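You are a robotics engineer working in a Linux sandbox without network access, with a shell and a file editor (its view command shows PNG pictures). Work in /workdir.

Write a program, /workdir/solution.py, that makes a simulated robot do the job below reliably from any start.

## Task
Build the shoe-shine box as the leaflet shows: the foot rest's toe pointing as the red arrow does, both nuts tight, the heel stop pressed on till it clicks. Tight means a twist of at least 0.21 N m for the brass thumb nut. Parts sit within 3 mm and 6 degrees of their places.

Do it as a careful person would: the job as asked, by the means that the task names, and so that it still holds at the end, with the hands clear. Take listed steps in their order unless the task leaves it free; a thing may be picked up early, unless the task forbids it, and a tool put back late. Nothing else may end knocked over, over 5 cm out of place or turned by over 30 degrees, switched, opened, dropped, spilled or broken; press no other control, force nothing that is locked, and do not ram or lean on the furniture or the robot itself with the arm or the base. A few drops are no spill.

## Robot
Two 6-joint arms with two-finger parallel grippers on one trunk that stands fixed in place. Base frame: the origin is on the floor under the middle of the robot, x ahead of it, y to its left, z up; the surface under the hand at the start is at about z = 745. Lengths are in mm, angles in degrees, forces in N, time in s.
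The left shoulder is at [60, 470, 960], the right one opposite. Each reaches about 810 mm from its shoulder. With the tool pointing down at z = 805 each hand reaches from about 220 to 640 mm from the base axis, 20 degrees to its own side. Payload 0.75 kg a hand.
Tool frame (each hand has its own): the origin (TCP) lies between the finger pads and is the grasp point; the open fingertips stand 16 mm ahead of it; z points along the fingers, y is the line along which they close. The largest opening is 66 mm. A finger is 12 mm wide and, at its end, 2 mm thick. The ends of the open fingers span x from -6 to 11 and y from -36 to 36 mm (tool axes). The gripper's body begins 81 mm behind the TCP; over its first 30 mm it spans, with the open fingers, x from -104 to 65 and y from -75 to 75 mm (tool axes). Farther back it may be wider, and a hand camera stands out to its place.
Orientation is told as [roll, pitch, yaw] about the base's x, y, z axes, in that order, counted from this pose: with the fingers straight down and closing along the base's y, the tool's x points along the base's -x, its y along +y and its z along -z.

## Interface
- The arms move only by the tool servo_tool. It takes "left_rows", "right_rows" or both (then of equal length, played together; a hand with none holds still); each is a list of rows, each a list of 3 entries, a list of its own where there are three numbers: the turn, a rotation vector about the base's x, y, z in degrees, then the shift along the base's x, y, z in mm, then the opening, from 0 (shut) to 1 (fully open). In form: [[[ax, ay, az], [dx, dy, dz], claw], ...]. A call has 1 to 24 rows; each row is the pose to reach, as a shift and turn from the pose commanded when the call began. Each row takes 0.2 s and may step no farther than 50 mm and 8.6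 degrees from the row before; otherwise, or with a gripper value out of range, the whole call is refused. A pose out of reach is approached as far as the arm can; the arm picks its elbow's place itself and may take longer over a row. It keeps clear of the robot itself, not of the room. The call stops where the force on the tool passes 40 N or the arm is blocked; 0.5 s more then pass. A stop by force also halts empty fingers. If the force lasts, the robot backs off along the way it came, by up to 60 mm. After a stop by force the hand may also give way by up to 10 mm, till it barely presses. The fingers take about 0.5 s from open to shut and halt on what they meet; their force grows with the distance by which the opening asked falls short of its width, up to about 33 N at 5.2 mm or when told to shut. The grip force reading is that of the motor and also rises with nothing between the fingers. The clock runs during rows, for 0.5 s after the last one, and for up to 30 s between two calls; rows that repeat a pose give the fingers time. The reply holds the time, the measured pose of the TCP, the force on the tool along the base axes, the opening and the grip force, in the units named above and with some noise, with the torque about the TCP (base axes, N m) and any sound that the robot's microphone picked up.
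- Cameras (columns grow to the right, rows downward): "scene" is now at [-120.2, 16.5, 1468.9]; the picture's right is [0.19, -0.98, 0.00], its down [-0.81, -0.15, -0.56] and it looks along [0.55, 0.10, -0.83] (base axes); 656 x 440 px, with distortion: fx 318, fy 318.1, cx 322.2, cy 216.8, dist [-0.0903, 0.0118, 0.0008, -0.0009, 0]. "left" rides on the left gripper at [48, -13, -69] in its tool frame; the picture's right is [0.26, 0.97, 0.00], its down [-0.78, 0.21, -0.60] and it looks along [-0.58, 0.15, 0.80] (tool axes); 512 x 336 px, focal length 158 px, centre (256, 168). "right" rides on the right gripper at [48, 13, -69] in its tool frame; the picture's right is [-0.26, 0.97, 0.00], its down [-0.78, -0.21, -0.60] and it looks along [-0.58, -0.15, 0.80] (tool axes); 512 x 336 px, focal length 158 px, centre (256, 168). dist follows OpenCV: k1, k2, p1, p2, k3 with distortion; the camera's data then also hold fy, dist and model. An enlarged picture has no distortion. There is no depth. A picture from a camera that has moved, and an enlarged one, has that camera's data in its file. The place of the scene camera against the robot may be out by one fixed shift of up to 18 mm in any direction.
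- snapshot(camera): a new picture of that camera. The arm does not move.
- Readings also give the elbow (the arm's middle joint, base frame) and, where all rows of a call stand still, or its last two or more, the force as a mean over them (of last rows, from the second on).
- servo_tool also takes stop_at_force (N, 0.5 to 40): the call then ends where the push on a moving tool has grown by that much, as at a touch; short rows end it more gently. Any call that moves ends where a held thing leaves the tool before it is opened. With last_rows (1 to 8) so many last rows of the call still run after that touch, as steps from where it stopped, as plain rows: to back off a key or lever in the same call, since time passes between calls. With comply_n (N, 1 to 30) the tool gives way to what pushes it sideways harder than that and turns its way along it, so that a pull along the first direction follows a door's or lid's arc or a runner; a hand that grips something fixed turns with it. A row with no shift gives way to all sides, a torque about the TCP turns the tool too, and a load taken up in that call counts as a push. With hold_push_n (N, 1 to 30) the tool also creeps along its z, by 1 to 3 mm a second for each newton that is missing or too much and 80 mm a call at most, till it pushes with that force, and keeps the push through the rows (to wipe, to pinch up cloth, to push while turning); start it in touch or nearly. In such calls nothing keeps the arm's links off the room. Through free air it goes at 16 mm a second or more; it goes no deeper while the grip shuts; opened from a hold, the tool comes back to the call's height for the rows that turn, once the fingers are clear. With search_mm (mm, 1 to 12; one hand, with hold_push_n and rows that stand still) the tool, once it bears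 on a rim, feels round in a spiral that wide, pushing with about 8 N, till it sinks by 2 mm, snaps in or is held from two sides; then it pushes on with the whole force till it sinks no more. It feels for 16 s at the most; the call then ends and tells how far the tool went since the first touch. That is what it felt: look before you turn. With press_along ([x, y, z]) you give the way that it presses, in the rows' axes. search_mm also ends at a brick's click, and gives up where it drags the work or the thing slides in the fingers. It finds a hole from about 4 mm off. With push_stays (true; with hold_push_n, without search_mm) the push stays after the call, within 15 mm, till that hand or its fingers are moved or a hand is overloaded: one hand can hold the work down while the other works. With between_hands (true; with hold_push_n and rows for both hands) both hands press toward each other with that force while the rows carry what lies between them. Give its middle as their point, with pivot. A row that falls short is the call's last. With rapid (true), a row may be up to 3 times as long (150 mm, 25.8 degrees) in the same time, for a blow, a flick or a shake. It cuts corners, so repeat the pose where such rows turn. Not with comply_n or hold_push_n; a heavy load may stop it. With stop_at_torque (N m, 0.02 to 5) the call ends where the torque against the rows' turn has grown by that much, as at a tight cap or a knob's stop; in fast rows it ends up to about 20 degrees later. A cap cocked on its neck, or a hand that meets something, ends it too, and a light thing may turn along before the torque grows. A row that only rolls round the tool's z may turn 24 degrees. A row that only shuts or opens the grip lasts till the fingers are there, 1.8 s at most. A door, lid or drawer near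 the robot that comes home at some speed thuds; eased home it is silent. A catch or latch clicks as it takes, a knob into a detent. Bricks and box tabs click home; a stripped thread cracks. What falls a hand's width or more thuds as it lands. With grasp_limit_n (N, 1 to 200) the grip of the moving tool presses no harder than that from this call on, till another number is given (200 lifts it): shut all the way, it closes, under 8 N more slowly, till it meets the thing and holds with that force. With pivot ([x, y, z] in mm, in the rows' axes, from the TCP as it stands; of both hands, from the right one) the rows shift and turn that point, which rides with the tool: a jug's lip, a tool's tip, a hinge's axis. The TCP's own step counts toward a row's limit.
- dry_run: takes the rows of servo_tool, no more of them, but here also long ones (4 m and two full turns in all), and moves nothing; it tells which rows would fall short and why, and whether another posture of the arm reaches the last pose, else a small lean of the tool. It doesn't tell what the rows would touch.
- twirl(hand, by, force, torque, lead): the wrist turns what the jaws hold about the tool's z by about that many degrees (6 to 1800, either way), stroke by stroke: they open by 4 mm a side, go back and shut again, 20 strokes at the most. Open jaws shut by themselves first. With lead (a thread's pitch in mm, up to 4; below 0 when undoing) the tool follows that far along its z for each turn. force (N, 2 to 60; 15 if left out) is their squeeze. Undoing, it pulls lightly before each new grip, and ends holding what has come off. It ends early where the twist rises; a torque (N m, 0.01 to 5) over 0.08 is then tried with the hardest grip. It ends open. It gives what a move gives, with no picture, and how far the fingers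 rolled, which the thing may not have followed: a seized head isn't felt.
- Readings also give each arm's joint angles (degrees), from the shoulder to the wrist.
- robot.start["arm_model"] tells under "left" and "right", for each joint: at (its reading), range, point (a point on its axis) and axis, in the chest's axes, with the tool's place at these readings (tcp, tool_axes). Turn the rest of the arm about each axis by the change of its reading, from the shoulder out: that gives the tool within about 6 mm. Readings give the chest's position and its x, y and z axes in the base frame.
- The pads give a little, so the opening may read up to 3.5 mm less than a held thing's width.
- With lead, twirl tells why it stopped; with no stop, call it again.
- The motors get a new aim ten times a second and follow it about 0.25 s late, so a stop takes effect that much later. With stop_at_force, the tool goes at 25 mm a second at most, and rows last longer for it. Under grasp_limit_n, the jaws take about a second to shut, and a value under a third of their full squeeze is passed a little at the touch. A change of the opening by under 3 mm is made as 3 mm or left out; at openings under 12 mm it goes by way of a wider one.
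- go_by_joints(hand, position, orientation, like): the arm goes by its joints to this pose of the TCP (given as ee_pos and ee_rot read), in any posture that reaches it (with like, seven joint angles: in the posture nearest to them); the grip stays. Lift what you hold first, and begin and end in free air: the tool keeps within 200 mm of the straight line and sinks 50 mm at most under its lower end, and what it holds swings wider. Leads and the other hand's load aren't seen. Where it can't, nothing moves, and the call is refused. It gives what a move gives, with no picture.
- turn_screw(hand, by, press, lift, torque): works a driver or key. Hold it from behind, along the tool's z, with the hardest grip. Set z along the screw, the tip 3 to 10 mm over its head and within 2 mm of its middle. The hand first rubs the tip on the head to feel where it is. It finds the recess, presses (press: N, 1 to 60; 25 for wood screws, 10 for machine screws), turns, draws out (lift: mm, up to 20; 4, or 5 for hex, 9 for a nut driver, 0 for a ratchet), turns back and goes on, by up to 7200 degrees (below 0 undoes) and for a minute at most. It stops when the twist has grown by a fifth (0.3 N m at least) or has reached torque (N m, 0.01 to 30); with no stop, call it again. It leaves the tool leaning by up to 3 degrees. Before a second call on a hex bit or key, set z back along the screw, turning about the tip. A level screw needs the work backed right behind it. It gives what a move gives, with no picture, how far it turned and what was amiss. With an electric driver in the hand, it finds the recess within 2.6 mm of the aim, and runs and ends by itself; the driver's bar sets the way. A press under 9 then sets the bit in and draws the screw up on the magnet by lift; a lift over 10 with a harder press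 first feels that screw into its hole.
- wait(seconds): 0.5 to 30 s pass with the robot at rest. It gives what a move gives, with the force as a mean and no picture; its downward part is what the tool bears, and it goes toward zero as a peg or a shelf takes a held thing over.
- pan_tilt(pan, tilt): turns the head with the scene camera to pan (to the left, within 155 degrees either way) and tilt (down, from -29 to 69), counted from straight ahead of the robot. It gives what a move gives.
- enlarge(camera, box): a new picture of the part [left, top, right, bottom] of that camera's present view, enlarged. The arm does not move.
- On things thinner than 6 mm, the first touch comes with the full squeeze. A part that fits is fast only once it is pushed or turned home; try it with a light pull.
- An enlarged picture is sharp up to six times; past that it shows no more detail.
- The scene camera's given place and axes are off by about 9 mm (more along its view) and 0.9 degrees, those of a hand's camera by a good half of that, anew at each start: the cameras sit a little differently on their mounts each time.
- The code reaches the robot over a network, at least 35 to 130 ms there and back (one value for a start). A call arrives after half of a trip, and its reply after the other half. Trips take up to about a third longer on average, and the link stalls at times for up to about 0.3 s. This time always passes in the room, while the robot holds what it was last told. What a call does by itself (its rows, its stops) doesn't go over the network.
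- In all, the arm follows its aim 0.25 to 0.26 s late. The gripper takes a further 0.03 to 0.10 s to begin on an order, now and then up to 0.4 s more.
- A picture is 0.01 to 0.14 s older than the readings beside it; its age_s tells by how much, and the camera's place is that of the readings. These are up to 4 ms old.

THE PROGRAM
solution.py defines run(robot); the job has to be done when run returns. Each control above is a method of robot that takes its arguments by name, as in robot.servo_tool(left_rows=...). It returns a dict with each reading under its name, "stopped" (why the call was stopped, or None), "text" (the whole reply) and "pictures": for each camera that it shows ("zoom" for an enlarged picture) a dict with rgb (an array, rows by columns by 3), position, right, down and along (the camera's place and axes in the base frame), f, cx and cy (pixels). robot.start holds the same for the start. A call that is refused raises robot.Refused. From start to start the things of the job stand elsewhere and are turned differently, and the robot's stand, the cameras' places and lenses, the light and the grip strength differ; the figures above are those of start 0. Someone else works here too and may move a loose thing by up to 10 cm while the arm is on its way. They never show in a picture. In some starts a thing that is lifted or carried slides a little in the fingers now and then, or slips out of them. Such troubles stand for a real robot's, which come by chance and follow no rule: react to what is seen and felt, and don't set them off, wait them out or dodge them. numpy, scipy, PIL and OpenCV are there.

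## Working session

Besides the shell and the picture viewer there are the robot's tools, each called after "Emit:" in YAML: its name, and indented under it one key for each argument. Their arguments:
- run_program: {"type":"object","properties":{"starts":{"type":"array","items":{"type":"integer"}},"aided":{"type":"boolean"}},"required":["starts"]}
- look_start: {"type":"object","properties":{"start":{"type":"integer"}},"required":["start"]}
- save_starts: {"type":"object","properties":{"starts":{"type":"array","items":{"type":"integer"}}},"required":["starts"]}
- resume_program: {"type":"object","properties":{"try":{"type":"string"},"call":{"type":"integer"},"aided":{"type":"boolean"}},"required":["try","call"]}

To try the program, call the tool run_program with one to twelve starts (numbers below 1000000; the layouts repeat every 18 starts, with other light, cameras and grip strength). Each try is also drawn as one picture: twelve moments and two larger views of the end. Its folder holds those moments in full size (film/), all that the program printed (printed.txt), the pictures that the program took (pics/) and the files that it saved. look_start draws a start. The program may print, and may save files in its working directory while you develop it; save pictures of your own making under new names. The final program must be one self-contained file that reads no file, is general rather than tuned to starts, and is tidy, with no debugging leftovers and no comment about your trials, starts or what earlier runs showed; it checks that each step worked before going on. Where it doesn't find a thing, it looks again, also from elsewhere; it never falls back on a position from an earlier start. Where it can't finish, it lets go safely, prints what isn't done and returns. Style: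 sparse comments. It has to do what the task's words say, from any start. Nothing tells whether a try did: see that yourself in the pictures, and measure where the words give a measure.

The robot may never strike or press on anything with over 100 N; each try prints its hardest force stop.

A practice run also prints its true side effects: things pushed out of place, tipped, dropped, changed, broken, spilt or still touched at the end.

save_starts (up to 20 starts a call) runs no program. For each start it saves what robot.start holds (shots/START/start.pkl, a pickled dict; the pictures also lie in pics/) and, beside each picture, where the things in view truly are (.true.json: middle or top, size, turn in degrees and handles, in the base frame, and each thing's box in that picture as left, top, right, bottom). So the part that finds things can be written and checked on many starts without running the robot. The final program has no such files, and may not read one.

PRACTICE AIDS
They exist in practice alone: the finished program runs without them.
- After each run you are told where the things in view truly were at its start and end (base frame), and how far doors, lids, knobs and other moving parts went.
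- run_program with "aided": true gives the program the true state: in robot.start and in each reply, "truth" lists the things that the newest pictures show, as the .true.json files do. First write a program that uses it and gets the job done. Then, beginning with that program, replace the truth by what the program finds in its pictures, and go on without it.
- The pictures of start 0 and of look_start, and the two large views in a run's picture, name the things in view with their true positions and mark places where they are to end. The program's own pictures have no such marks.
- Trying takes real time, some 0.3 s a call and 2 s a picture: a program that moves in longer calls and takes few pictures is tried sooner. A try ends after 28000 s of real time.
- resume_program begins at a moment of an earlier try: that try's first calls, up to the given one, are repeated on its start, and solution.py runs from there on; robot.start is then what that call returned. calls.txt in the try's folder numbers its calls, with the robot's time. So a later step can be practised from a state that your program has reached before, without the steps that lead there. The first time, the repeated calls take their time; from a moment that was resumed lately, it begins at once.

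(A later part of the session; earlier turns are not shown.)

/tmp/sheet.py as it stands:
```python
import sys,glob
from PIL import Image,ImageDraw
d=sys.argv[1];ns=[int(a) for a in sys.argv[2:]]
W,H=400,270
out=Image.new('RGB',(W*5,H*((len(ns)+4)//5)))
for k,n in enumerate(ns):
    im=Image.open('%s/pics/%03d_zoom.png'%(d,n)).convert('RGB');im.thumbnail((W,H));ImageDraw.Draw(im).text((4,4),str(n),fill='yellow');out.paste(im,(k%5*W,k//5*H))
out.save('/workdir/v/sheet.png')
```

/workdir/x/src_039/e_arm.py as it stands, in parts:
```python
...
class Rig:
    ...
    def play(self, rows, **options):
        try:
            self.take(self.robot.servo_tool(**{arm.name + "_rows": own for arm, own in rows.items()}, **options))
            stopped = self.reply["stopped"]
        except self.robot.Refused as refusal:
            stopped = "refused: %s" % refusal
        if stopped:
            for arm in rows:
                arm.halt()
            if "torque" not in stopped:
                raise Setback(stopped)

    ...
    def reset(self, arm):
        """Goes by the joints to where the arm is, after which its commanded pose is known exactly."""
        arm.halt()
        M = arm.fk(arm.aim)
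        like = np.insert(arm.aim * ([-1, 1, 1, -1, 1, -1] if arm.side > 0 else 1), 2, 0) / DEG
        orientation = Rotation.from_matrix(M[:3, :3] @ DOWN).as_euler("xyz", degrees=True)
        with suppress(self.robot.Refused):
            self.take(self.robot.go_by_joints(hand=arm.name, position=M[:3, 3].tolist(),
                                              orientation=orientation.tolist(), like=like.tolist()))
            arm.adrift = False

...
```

View /workdir/v/r8.png

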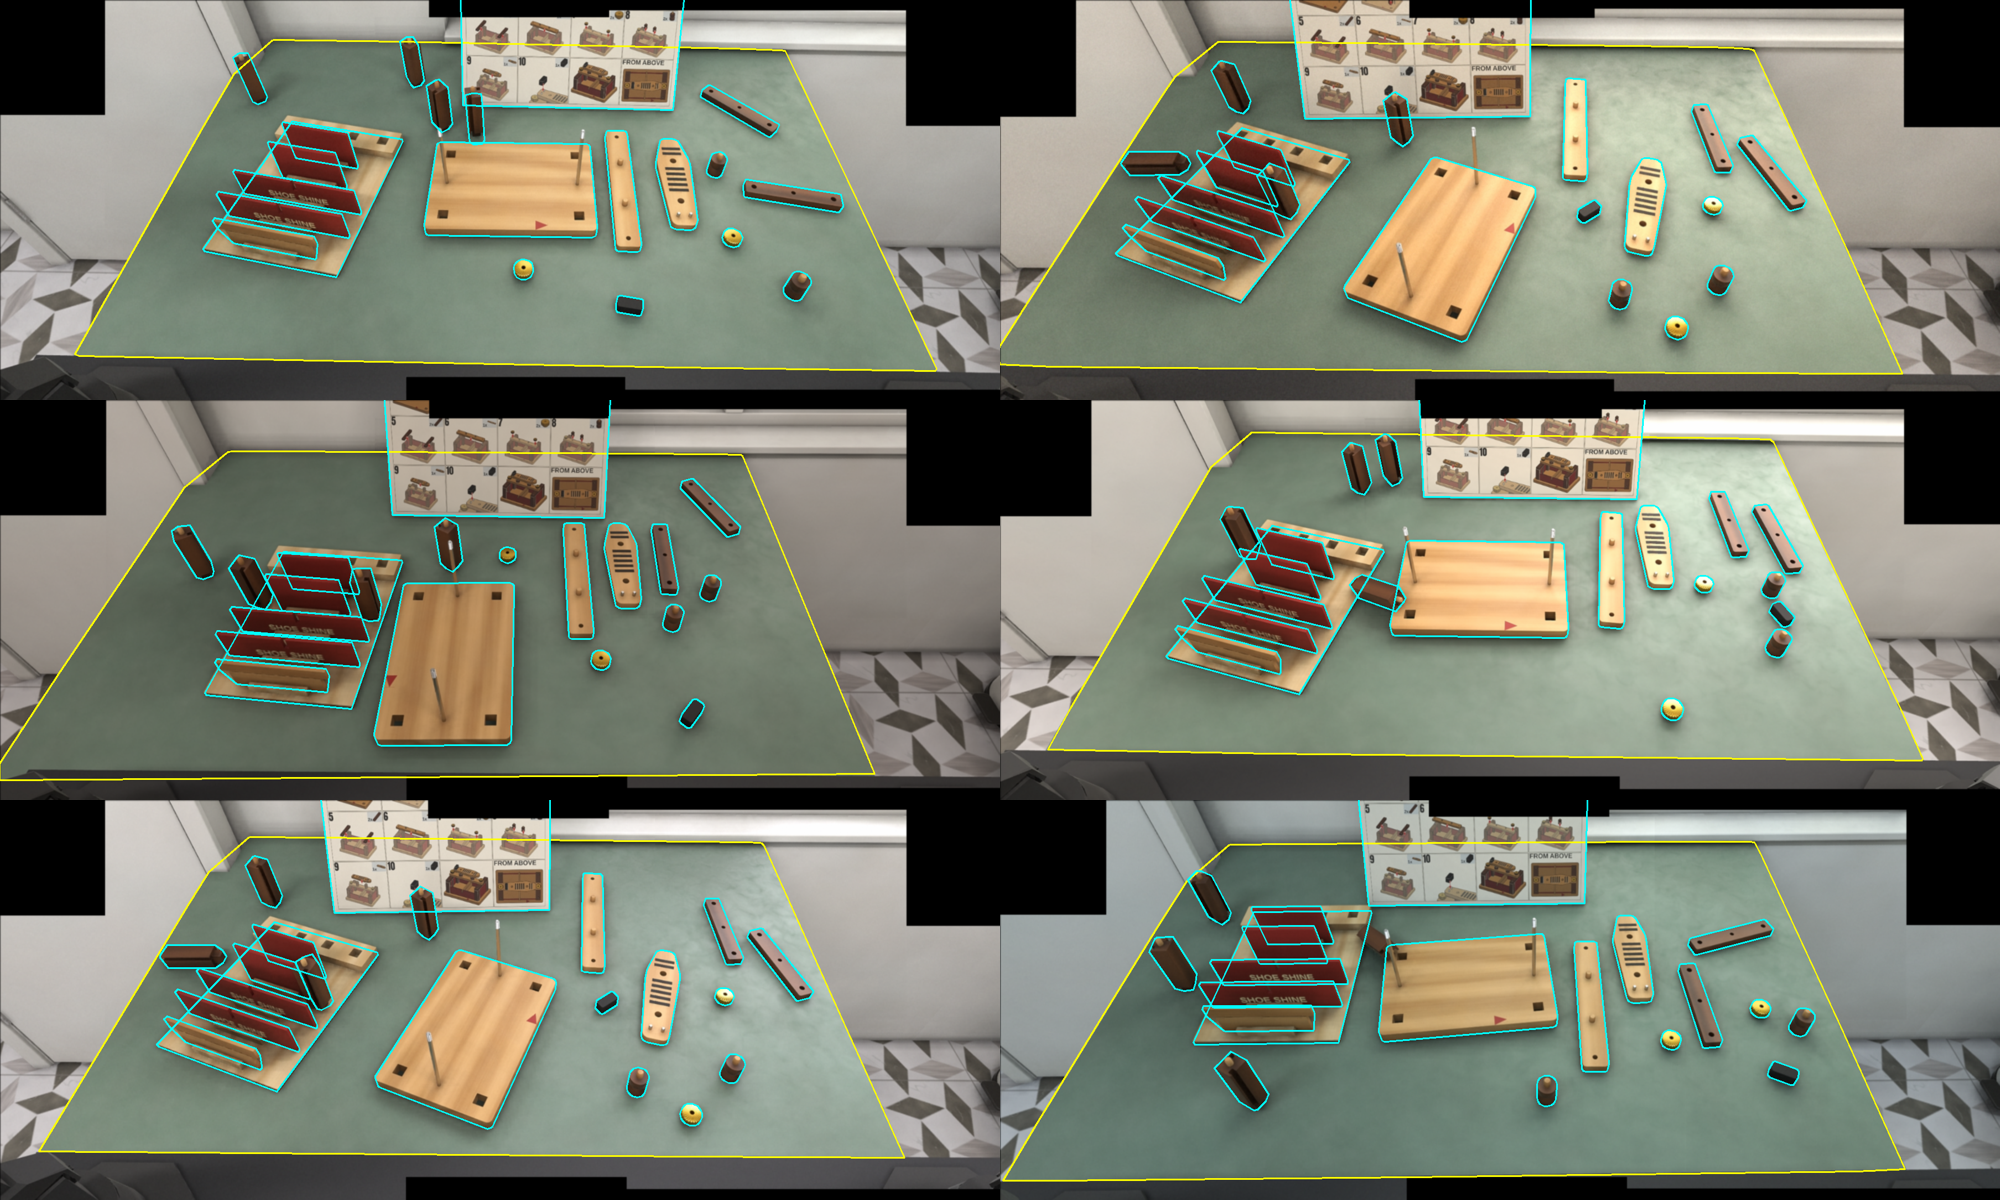

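```bash
cd /workdir; rm -rf x/src_041; cp -r src x/src_041; cat src/*.py | cmp - solution.py && echo same; awk 'length>140' solution.py | wc -l
```

```text
same
0
```

Emit:
run_program:
  starts: [3025,3008,3009,3010]

```text
start 3025: the program ran to its end; ended at 2043 s after 1055 calls; force stops 0; side effects: none; picture: runs/041_start3025/film.png
truly, at the start (base frame, mm): shine box floor middle [529.0, 89.0, 817.0], turned -85.0 degrees; grooved corner post middle [699.0, 567.0, 800.0], turned 2.0 degrees; grooved corner post middle [539.0, 567.0, 800.0], turned -179.0 degrees; grooved corner post middle [322.0, 382.0, 800.0], turned 62.0 degrees; grooved corner post middle [612.0, 254.0, 774.0], turned -43.0 degrees; notched side wall middle [492.0, 400.0, 778.0], turned -90.0 degrees; tall end wall middle [586.0, 400.0, 792.0], turned -90.0 degrees; notched side wall middle [539.0, 400.0, 778.0], turned -90.0 degrees; tall end wall middle [633.0, 400.0, 792.0], turned -90.0 degrees; eared divider middle [445.0, 400.0, 778.0], turned -90.0 degrees; cross rail middle [488.0, -294.0, 752.0], turned -87.0 degrees; turned pillar middle [326.0, -37.0, 767.0], turned -42.0 degrees; cross rail middle [638.0, -385.0, 752.0], turned -163.0 degrees; turned pillar middle [441.0, -444.0, 767.0], turned 153.0 degrees; long bridge bar middle [495.0, -114.0, 757.0], turned -1.0 degrees; sole-shaped foot rest middle [592.0, -198.0, 756.0], turned 1.0 degrees
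truly, at the end (base frame, mm): shine box floor middle [295.0, -112.0, 817.0], turned -90.0 degrees; grooved corner post middle [229.0, 0.0, 807.0], turned 89.0 degrees; grooved corner post middle [361.0, 0.0, 807.0], turned 0.0 degrees; grooved corner post middle [229.0, -224.0, 807.0], turned -180.0 degrees; notched side wall middle [221.0, -112.0, 793.0], turned -90.0 degrees; tall end wall middle [296.0, 7.0, 807.0], turned 0.0 degrees; notched side wall middle [369.0, -112.0, 793.0], turned -90.0 degrees; tall end wall middle [295.0, -231.0, 807.0], turned 0.0 degrees; eared divider middle [296.0, -113.0, 793.0], turned 0.0 degrees; cross rail middle [295.0, -224.0, 858.0], turned -90.0 degrees; turned pillar middle [294.0, -158.0, 901.0], turned -36.0 degrees; cross rail middle [296.0, 0.0, 858.0], turned -90.0 degrees; turned pillar middle [295.0, -68.0, 901.0], turned -150.0 degrees; long bridge bar middle [295.0, -113.0, 877.0], turned 90.0 degrees; sole-shaped foot rest middle [294.0, -116.0, 924.0], turned -90.0 degrees; brass thumb nut middle [295.0, -224.0, 887.0], turned -113.0 degrees
Setback: the post is not where it was
Setback: the post is not where it was
Setback: the post is not where it was
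The box is built.

start 3008: the program ran to its end; ended at 1871 s after 998 calls; force stops 0; side effects: none; picture: runs/041_start3008/film.png
truly, at the start (base frame, mm): shine box floor middle [569.0, 17.0, 817.0], turned -93.0 degrees; grooved corner post middle [814.0, 335.0, 800.0], turned -29.0 degrees; grooved corner post middle [718.0, 330.0, 800.0], turned -56.0 degrees; grooved corner post middle [628.0, 197.0, 800.0], turned -177.0 degrees; grooved corner post middle [619.0, 558.0, 800.0], turned 140.0 degrees; notched side wall middle [450.0, 353.0, 778.0], turned -90.0 degrees; tall end wall middle [544.0, 352.0, 792.0], turned -90.0 degrees; notched side wall middle [497.0, 352.0, 778.0], turned -90.0 degrees; tall end wall middle [591.0, 352.0, 792.0], turned -90.0 degrees; eared divider middle [403.0, 353.0, 778.0], turned -90.0 degrees; cross rail middle [657.0, -341.0, 752.0], turned -85.0 degrees; turned pillar middle [324.0, -264.0, 767.0], turned -57.0 degrees; cross rail middle [661.0, -456.0, 752.0], turned -110.0 degrees; turned pillar middle [493.0, -398.0, 767.0], turned -53.0 degrees; long bridge bar middle [482.0, -183.0, 757.0], turned 0.0 degrees; sole-shaped foot rest middle [584.0, -274.0, 756.0], turned 179.0 degrees
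truly, at the end (base frame, mm): shine box floor middle [297.0, -102.0, 817.0], turned -88.0 degrees; grooved corner post middle [367.0, -211.0, 807.0], turned -88.0 degrees; grooved corner post middle [235.0, -215.0, 807.0], turned -178.0 degrees; grooved corner post middle [359.0, 12.0, 807.0], turned 2.0 degrees; grooved corner post middle [227.0, 8.0, 807.0], turned 91.0 degrees; notched side wall middle [224.0, -104.0, 793.0], turned -88.0 degrees; tall end wall middle [294.0, 17.0, 807.0], turned 2.0 degrees; notched side wall middle [371.0, -99.0, 793.0], turned -88.0 degrees; tall end wall middle [302.0, -220.0, 807.0], turned -178.0 degrees; eared divider middle [298.0, -103.0, 794.0], turned 2.0 degrees; cross rail middle [293.0, 11.0, 858.0], turned -88.0 degrees; turned pillar middle [295.0, -56.0, 901.0], turned -58.0 degrees; cross rail middle [301.0, -213.0, 858.0], turned -88.0 degrees; turned pillar middle [298.0, -146.0, 901.0], turned -17.0 degrees; long bridge bar middle [297.0, -101.0, 877.0], turned 92.0 degrees; sole-shaped foot rest middle [296.0, -104.0, 924.0], turned -88.0 degrees
The box is built.

start 3009: the program ran to its end; ended at 2679 s after 1073 calls; force stops 2, the hardest at 52 N; side effects: none; picture: runs/041_start3009/film.png
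truly, at the start (base frame, mm): shine box floor middle [573.0, 157.0, 817.0], turned -101.0 degrees; grooved corner post middle [602.0, 633.0, 759.0], turned 59.0 degrees; grooved corner post middle [815.0, 555.0, 800.0], turned 95.0 degrees; grooved corner post middle [519.0, 649.0, 800.0], turned 179.0 degrees; grooved corner post middle [762.0, 388.0, 800.0], turned 155.0 degrees; notched side wall middle [477.0, 448.0, 778.0], turned -89.0 degrees; tall end wall middle [571.0, 450.0, 792.0], turned -89.0 degrees; notched side wall middle [524.0, 449.0, 778.0], turned -89.0 degrees; tall end wall middle [618.0, 451.0, 792.0], turned -89.0 degrees; eared divider middle [430.0, 447.0, 778.0], turned -89.0 degrees; cross rail middle [610.0, -239.0, 752.0], turned -91.0 degrees; turned pillar middle [313.0, -238.0, 767.0], turned -169.0 degrees; cross rail middle [722.0, -327.0, 752.0], turned 92.0 degrees; turned pillar middle [504.0, -405.0, 767.0], turned -177.0 degrees; long bridge bar middle [576.0, -56.0, 757.0], turned 6.0 degrees; sole-shaped foot rest middle [511.0, -158.0, 756.0], turned 3.0 degrees
truly, at the end (base frame, mm): shine box floor middle [323.0, -147.0, 825.0], turned -126.0 degrees; grooved corner post middle [443.0, -95.0, 824.0], turned -36.0 degrees; grooved corner post middle [312.0, -277.0, 824.0], turned -126.0 degrees; grooved corner post middle [336.0, -19.0, 808.0], turned 54.0 degrees; grooved corner post middle [205.0, -201.0, 807.0], turned 144.0 degrees; notched side wall middle [266.0, -107.0, 793.0], turned -126.0 degrees; tall end wall middle [394.0, -52.0, 816.0], turned -35.0 degrees; notched side wall middle [385.0, -191.0, 811.0], turned -126.0 degrees; tall end wall middle [254.0, -245.0, 816.0], turned -36.0 degrees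; eared divider middle [325.0, -148.0, 802.0], turned -35.0 degrees; cross rail middle [254.0, -236.0, 866.0], turned -126.0 degrees; turned pillar middle [272.0, -374.0, 767.0], turned -165.0 degrees; cross rail middle [384.0, -53.0, 866.0], turned 54.0 degrees; turned pillar middle [504.0, -405.0, 767.0], turned -177.0 degrees; long bridge bar middle [316.0, -143.0, 885.0], turned -126.0 degrees; sole-shaped foot rest middle [511.0, -158.0, 756.0], turned 3.0 degrees
Setback: the nut is not on its rod
Setback: the nut is beside its place
Setback: stopped in row 8 (right hand): the held thing left the tool; the commanded pose is now the measured one
Setback: the nut is not where it was
Setback: the nut is not where it was
Setback: the nut is not where it was
Setback: the nut is not where it was
Setback: stopped in row 6 (right hand): the force on the tool passed its limit at 52 N (the readings are from after the stop); the commanded pose is now the measured one
Setback: stopped in row 6 (right hand): the force on the tool passed its limit at 46 N (the readings are from after the stop); the commanded pose is now the measured one
Not done: nut (2), pillar (2), foot rest (1), heel stop (1)

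start 3010: the program ran to its end; ended at 1783 s after 969 calls; force stops 0; side effects: none; picture: runs/041_start3010/film.png
truly, at the start (base frame, mm): shine box floor middle [490.0, 98.0, 817.0], turned -163.0 degrees; grooved corner post middle [798.0, 437.0, 800.0], turned 142.0 degrees; grooved corner post middle [616.0, 491.0, 806.0], turned -146.0 degrees; grooved corner post middle [325.0, 323.0, 800.0], turned 98.0 degrees; grooved corner post middle [631.0, 265.0, 800.0], turned 132.0 degrees; notched side wall middle [492.0, 400.0, 778.0], turned -90.0 degrees; tall end wall middle [586.0, 400.0, 792.0], turned -90.0 degrees; notched side wall middle [539.0, 400.0, 778.0], turned -90.0 degrees; tall end wall middle [633.0, 400.0, 792.0], turned -90.0 degrees; eared divider middle [445.0, 400.0, 778.0], turned -90.0 degrees; cross rail middle [619.0, -297.0, 752.0], turned -89.0 degrees; turned pillar middle [740.0, -457.0, 767.0], turned -129.0 degrees; cross rail middle [610.0, -387.0, 752.0], turned -92.0 degrees; turned pillar middle [499.0, -220.0, 767.0], turned -5.0 degrees; long bridge bar middle [561.0, -112.0, 757.0], turned -179.0 degrees; sole-shaped foot rest middle [668.0, -217.0, 756.0], turned 1.0 degrees
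truly, at the end (base frame, mm): shine box floor middle [298.0, -111.0, 817.0], turned -91.0 degrees; grooved corner post middle [361.0, -224.0, 807.0], turned -91.0 degrees; grooved corner post middle [229.0, -221.0, 807.0], turned 179.0 degrees; grooved corner post middle [234.0, 3.0, 807.0], turned 89.0 degrees; grooved corner post middle [367.0, 0.0, 807.0], turned 0.0 degrees; notched side wall middle [224.0, -109.0, 793.0], turned -91.0 degrees; tall end wall middle [300.0, 8.0, 807.0], turned -1.0 degrees; notched side wall middle [372.0, -113.0, 793.0], turned -91.0 degrees; tall end wall middle [296.0, -229.0, 807.0], turned -1.0 degrees; eared divider middle [298.0, -112.0, 794.0], turned -1.0 degrees; cross rail middle [300.0, 2.0, 858.0], turned -91.0 degrees; turned pillar middle [296.0, -156.0, 901.0], turned -93.0 degrees; cross rail middle [295.0, -222.0, 858.0], turned -91.0 degrees; turned pillar middle [299.0, -66.0, 901.0], turned 23.0 degrees; long bridge bar middle [298.0, -110.0, 877.0], turned 89.0 degrees; sole-shaped foot rest middle [297.0, -114.0, 924.0], turned -92.0 degrees
The box is built.
```

View /workdir/runs/041_start3009/film.png

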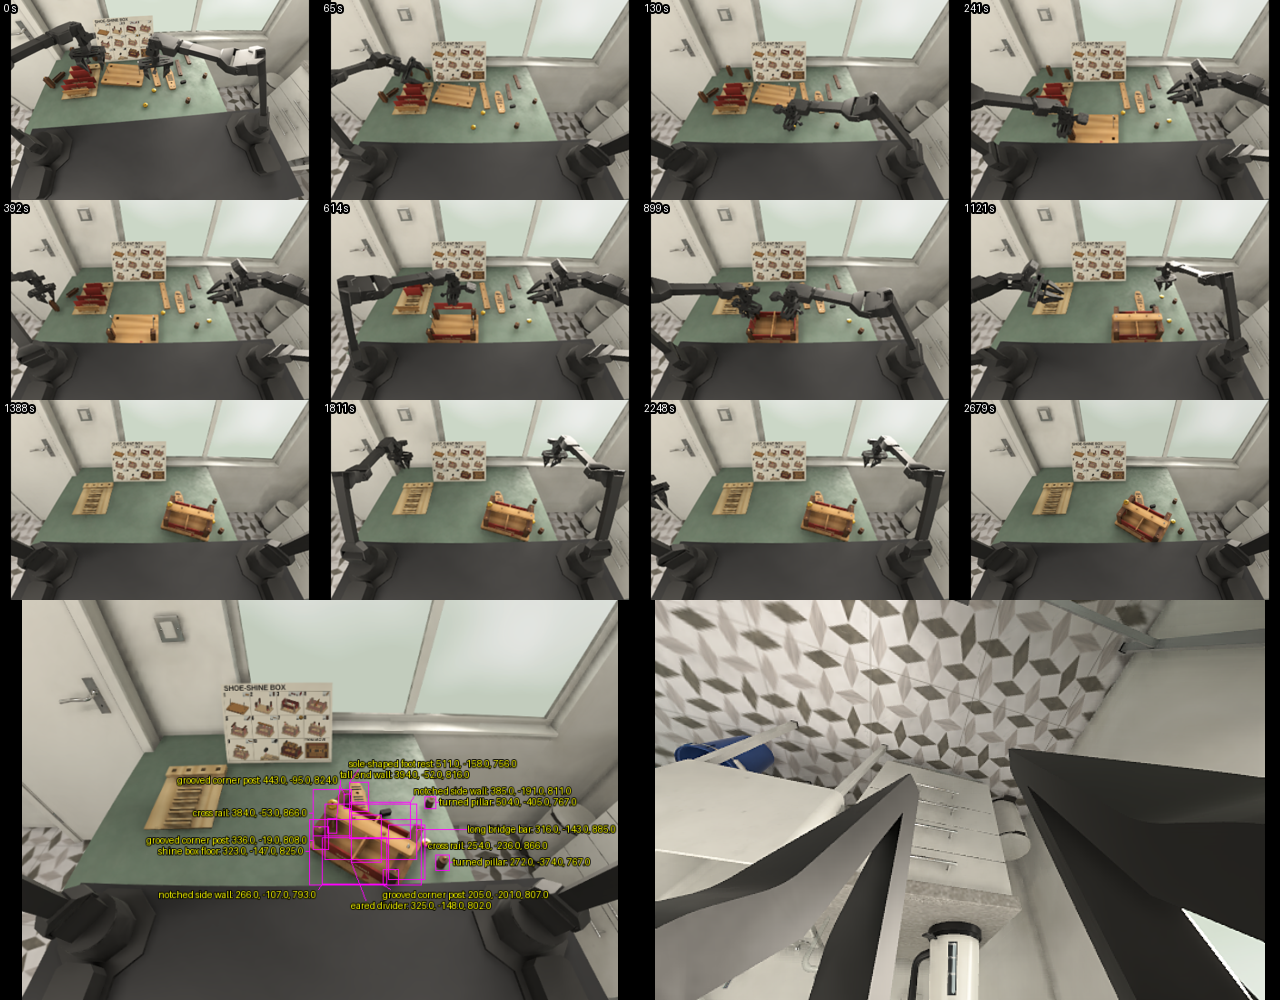

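```bash
cd /workdir; awk '{print $1,int($2),$4}' runs/041_start3009/calls.txt | sed -n '640,1073p' | sed 's/servo_tool/S/g; s/enlarge/E/g; s/go_by_joints/G/' | tr '\n' ';' ; echo; ls runs/041_start3009/pics | grep png | sort -n | awk -F_ '$1>680{printf $1" "}'; sed -n 215,330p src/e_arm.py
```

```text
640 1122 S;641 1124 S;642 1124 S;643 1126 S;644 1127 S;645 1128 S;646 1129 S;647 1129 E;648 1135 S;649 1138 S;650 1138 E;651 1139 E;652 1139 E;653 1139 E;654 1148 S;655 1149 S;656 1150 E;657 1150 E;658 1150 E;659 1160 S;660 1164 S;661 1164 S;662 1166 S;663 1167 S;664 1167 E;665 1167 E;666 1168 E;667 1178 S;668 1183 S;669 1184 S;670 1184 E;671 1184 E;672 1184 E;673 1189 E;674 1189 E;675 1189 E;676 1195 S;677 1196 S;678 1197 S;679 1203 S;680 1204 S;681 1205 S;682 1208 S;683 1209 S;684 1217 S;685 1218 S;686 1219 S;687 1222 S;688 1222 E;689 1222 E;690 1222 E;691 1228 S;692 1229 S;693 1230 S;694 1235 S;695 1236 S;696 1237 S;697 1240 S;698 1242 S;699 1248 S;700 1248 S;701 1249 S;702 1253 S;703 1253 E;704 1253 E;705 1253 E;706 1258 S;707 1260 S;708 1261 S;709 1267 S;710 1268 S;711 1269 S;712 1273 S;713 1274 S;714 1281 S;715 1282 S;716 1283 S;717 1286 S;718 1286 E;719 1286 E;720 1286 E;721 1296 S;722 1298 S;723 1304 S;724 1309 S;725 1309 E;726 1309 E;727 1309 E;728 1310 E;729 1310 E;730 1310 E;731 1318 S;732 1321 S;733 1321 E;734 1324 S;735 1325 S;736 1326 S;737 1327 S;738 1329 S;739 1330 S;740 1332 S;741 1332 E;742 1338 S;743 1339 S;744 1340 S;745 1346 S;746 1348 S;747 1348 E;748 1348 E;749 1349 E;750 1349 E;751 1359 S;752 1363 S;753 1364 S;754 1366 S;755 1371 S;756 1373 S;757 1376 S;758 1377 S;759 1378 S;760 1379 S;761 1381 S;762 1386 S;763 1387 S;764 1388 G;765 1388 E;766 1388 E;767 1388 E;768 1388 E;769 1388 E;770 1389 E;771 1390 E;772 1395 S;773 1398 S;774 1398 E;775 1404 S;776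 1406 S;777 1412 S;778 1412 E;779 1417 S;780 1449 S;781 1451 S;782 1451 E;783 1465 S;784 1465 E;785 1482 S;786 1482 E;787 1492 S;788 1492 E;789 1509 S;790 1509 E;791 1515 S;792 1515 E;793 1527 S;794 1527 E;795 1539 S;796 1539 E;797 1548 S;798 1548 E;799 1558 S;800 1559 E;801 1568 S;802 1568 E;803 1580 S;804 1580 E;805 1595 S;806 1595 E;807 1598 S;808 1598 E;809 1600 S;810 1600 E;811 1612 S;812 1613 E;813 1615 S;814 1615 E;815 1617 S;816 1617 E;817 1622 S;818 1622 E;819 1622 E;820 1627 S;821 1632 S;822 1635 S;823 1635 E;824 1635 E;825 1635 E;826 1635 E;827 1635 E;828 1636 E;829 1657 S;830 1659 S;831 1659 E;832 1674 S;833 1674 E;834 1690 S;835 1690 E;836 1700 S;837 1700 E;838 1716 S;839 1716 E;840 1720 S;841 1720 E;842 1732 S;843 1732 E;844 1744 S;845 1744 E;846 1755 S;847 1755 E;848 1767 S;849 1767 E;850 1775 S;851 1775 E;852 1788 S;853 1788 E;854 1806 S;855 1806 E;856 1809 S;857 1809 E;858 1811 S;859 1811 E;860 1823 S;861 1823 E;862 1826 S;863 1826 E;864 1828 S;865 1828 E;866 1833 S;867 1833 E;868 1833 E;869 1838 S;870 1843 S;871 1846 S;872 1846 E;873 1846 E;874 1846 E;875 1846 E;876 1846 E;877 1846 E;878 1872 S;879 1874 S;880 1874 E;881 1889 S;882 1889 E;883 1906 S;884 1906 E;885 1916 S;886 1916 E;887 1934 S;888 1934 E;889 1938 S;890 1938 E;891 1950 S;892 1950 E;893 1960 S;894 1960 E;895 1972 S;896 1972 E;897 1983 S;898 1983 E;899 1992 S;900 1992 E;901 2006 S;902 2006 E;903 2022 S;904 2022 E;905 2025 S;906 2025 E;907 2027 S;908 2027 E;909 2039 S;910 2039 E;911 2041 S;912 2041 E;913 2043 S;914 2044 E;915 2048 S;916 2048 E;917 2049 E;918 2053 S;919 2059 S;920 2061 S;921 2061 E;922 2061 E;923 2061 E;924 2061 E;925 2062 E;926 2062 E;927 2087 S;928 2089 S;929 2089 E;930 2104 S;931 2104 E;932 2119 S;933 2119 E;934 2129 S;935 2129 E;936 2144 S;937 2144 E;938 2148 S;939 2148 E;940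 2160 S;941 2160 E;942 2172 S;943 2172 E;944 2182 S;945 2182 E;946 2193 S;947 2193 E;948 2202 S;949 2202 E;950 2215 S;951 2215 E;952 2230 S;953 2231 E;954 2233 S;955 2233 E;956 2235 S;957 2236 E;958 2248 S;959 2248 E;960 2251 S;961 2251 E;962 2253 S;963 2253 E;964 2257 S;965 2258 E;966 2258 E;967 2262 S;968 2268 S;969 2270 S;970 2270 E;971 2271 E;972 2271 E;973 2271 E;974 2271 E;975 2271 E;976 2295 S;977 2297 S;978 2297 E;979 2311 S;980 2311 E;981 2328 S;982 2328 E;983 2338 S;984 2338 E;985 2353 S;986 2353 E;987 2357 S;988 2357 E;989 2369 S;990 2369 E;991 2380 S;992 2380 E;993 2390 S;994 2390 E;995 2401 S;996 2401 E;997 2410 S;998 2410 E;999 2422 S;1000 2423 E;1001 2439 S;1002 2439 E;1003 2442 S;1004 2442 E;1005 2444 S;1006 2444 E;1007 2456 S;1008 2456 E;1009 2458 S;1010 2459 E;1011 2461 S;1012 2461 E;1013 2465 S;1014 2465 E;1015 2468 S;1016 2469 S;1017 2470 S;1018 2472 S;1019 2476 S;1020 2480 S;1021 2481 G;1022 2481 E;1023 2481 E;1024 2482 E;1025 2482 E;1026 2482 E;1027 2482 E;1028 2505 S;1029 2507 S;1030 2507 E;1031 2522 S;1032 2522 E;1033 2538 S;1034 2538 E;1035 2550 S;1036 2550 E;1037 2565 S;1038 2565 E;1039 2568 S;1040 2568 E;1041 2580 S;1042 2580 E;1043 2592 S;1044 2592 E;1045 2599 S;1046 2599 E;1047 2610 S;1048 2610 E;1049 2619 S;1050 2620 E;1051 2633 S;1052 2633 E;1053 2635 S;1054 2636 E;1055 2638 S;1056 2638 E;1057 2640 S;1058 2641 E;1059 2653 S;1060 2653 E;1061 2656 S;1062 2656 E;1063 2658 S;1064 2658 E;1065 2662 S;1066 2663 E;1067 2665 S;1068 2666 S;1069 2667 S;1070 2669 S;1071 2673 S;1072 2678 S;1073 2678 G;
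681 682 686 687 688 691 699 702 703 704 705 708 709 710 716 717 718 723 724 725 726 727 728 741 742 743 757 758 759 772 773 774 779 780 781 782 783 784 788 796 802 803 804 805 821 822 823 824 825 826 827 830 834 838 841 843 845 847 849 851 853 856 858 860 862 864 866 868 870 872 874 876 877 882 883 884 885 886 887 890 892 894 896 898 901 903 905 907 909 911 913 915 917 920 922 924 926 928 929 933 934 935 936 937 938 941 943 945 948 950 952 954 956 958 960 962 964 967 969 971 973 975 977 979 980 984 985 986 987 988 989 992 994 996 998 1001 1003 1005 1007 1009 1011 1013 1015 1017 1019 1021 1024 1026 1028 1030 1031 1035 1036 1037 1038 1039 1040 1043 1045 1047 1049 1051 1053 1056 1058 1060 1062 1064 1066 1068 1070 1072 1074 1076 1078 1080 1088 1089 1090 1091 1092 1093 1097 1099 1101 1103 1105 1107 1109 1111 1113 1115 1117 1119 1121 1124 1126 1128 1130 1132 1134 

class Rig:
    """The robot: both arms and the three cameras."""

    def __init__(self, robot):
        self.robot, self.arms = robot, [Arm("left"), Arm("right")]
        self.head, self.lens, self.cloth, self.clicked = Frame(EYE), None, None, False
        self.take(robot.start)

    def take(self, reply):
        self.reply = reply
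        self.clicked |= bool(re.search("heard.*(click|snap)", reply["text"]))
        for arm in self.arms:
            arm.read(reply)

    def other(self, arm):
        return self.arms[arm is self.arms[0]]

    def send(self, aims):
        """Plays joint aims, the same number for each arm given."""
        tracks = {arm: [arm.aim] + list(track) for arm, track in aims.items()}
        pieces = [1] + [max(len(arm.sweep(t[k], t[k + 1], 45)) for arm, t in tracks.items()) for k in range(len(next(iter(aims.values()))))]
        tracks = {arm: [t[k - 1] + (t[k] - t[k - 1]) * (i + 1) / pieces[k] for k in range(1, len(t)) for i in range(pieces[k])]
                  for arm, t in tracks.items()}
        for k in range(0, sum(pieces) - 1, 24):
            rows = {}
            for arm, track in tracks.items():
                A = arm.fk(arm.aim)
                rows[arm] = [[(rotvec(B[:3, :3] @ A[:3, :3].T) / DEG).tolist(), (B[:3, 3] - A[:3, 3]).tolist(), arm.opening / 66]
                             for B in map(arm.fk, track[k:k + 24])]
                arm.aim = track[k:k + 24][-1]
            self.play(rows)

    def play(self, rows, **options):
        try:
            self.take(self.robot.servo_tool(**{arm.name + "_rows": own for arm, own in rows.items()}, **options))
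            stopped = self.reply["stopped"]
        except self.robot.Refused as refusal:
            stopped = "refused: %s" % refusal
        if stopped:
            for arm in rows:
                arm.halt()
            if "torque" not in stopped:
                raise Setback(stopped)

    def follow(self, arm, path, free=True):
        if not path or any(q is None for q in path):
            raise Setback("the %s arm has no free way" % arm.name)
        start, fast = arm.reading, len(arm.sweep(([arm.q] + path)[-2], path[-1], 13)) > 1
        self.send({arm: arm.aims(path + path[-1:] * 2 * fast)})
        if free and not arm.adrift:
            arm.learn(start)

    def straight(self, arm, M, step=12.0, free=True):
        self.follow(arm, arm.line(arm.tool.world, M, step), free)

    def settle(self, arm, M, points=(TIP,), within=1.5, tries=2):
        """Corrects until these points of the tool are where the pose M puts them."""
        for _ in range(tries):
            if norm(apply(M, points) - apply(arm.tool.world, points), axis=1).max() < within:
                break
            self.straight(arm, M)

    def shake(self, arm, poses, size=1.0):
        """Goes through the poses with trembling joints, which frees them of friction and lets a part find its hole."""
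        aims, k = [], np.arange(len(poses))
        sizes = np.minimum(np.minimum(k + 1, 2) / 2, k[::-1] / 5)
        for M, n, share in zip(poses, k, sizes):
            q = arm.ik(M @ inv(arm.bias), True)
            if q is None:
                raise Setback("the %s arm doesn't reach" % arm.name)
            signs = (1 - 2 * (2 * n // BEATS % 2)) * [1, 1, -1, -1, 1, -1]
            aims.append(arm.aim_for(q, 0) + share * (arm.band(q) * arm.play[:, 1] + size * TREMOR) * signs)
        arm.slack = np.zeros(6)
        self.send({arm: aims})

    def roll(self, arm, turn, step=23.5 * DEG, **options):
        """Turns the last joint alone."""
        angles = np.linspace(0, turn, int(abs(turn) / step) + 2)[1:]
        rows = [[(arm.fk(arm.aim)[:3, 2] * a / DEG).tolist(), [0, 0, 0], arm.opening / 66] for a in angles]
        arm.aim, before = arm.aim + [0, 0, 0, 0, 0, turn], arm.q[5]
        self.play({arm: (rows + rows[-1:])[:24]}, **options)
        turned = flat(0, 0, 0, arm.q[5] - before)
        arm.bias = inv(turned) @ arm.bias @ turned
        arm.read(self.reply)

    def lean(self, arm, q, forces):
        """Presses straight down with these forces in turn, from a posture of touch."""
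        give = -GIVE * (arm.fk(q)[2, :3] @ arm.jacobian(q)[:3])
        self.send({arm: arm.aims([q + force * give for force in forces])})

    def relax(self, arm):
        arm.slack = np.zeros(6)
        self.send({arm: [arm.aim_for(arm.q, arm.slack)]})

    def grip(self, arm, width):
        arm.opening = float(np.clip(width, 0, 66))
        self.send({arm: [arm.aim] * 2})

    def reset(self, arm):
        """Goes by the joints to where the arm is, after which its commanded pose is known exactly."""
        arm.halt()
        M = arm.fk(arm.aim)
        like = np.insert(arm.aim * ([-1, 1, 1, -1, 1, -1] if arm.side > 0 else 1), 2, 0) / DEG
        orientation = Rotation.from_matrix(M[:3, :3] @ DOWN).as_euler("xyz", degrees=True)
        with suppress(self.robot.Refused):
            self.take(self.robot.go_by_joints(hand=arm.name, position=M[:3, 3].tolist(),
                                              orientation=orientation.tolist(), like=like.tolist()))
            arm.adrift = False

    def enlarge(self, camera, uv, size, zoom=6):
        low, high = uv.min(0), uv.max(0)
        half = size / 2 * np.clip(((high - low) / size).max(), 1 / zoom, 1)
        centre = np.clip((low + high) / 2, half, size - half)
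        reply = self.robot.enlarge(camera=camera, box=[int(round(v)) for v in np.r_[centre - half, centre + half]])
```

```bash
cd /workdir; ls runs/041_start3009/pics | grep png | sort -n | awk -F_ '$1>640&&$1<682{printf $1" "}'; python3 /tmp/sheet.py runs/041_start3009 $(ls runs/041_start3009/pics | grep png | sort -n | awk -F_ '$1>=660&&$1<=718{printf $1" "}' | tr ' ' '\n' | tail -25); cp v/sheet.png v/sheet1.png; python3 /tmp/sheet.py runs/041_start3009 723 724 725 726 727 728 741 742 743 757 758 759 772 773 774 779 780 781 782 783 784 788 796 802 803
```

```text
642 643 644 648 649 650 654 662 665 666 667 668 671 672 673 676 677 678 680 681 
```

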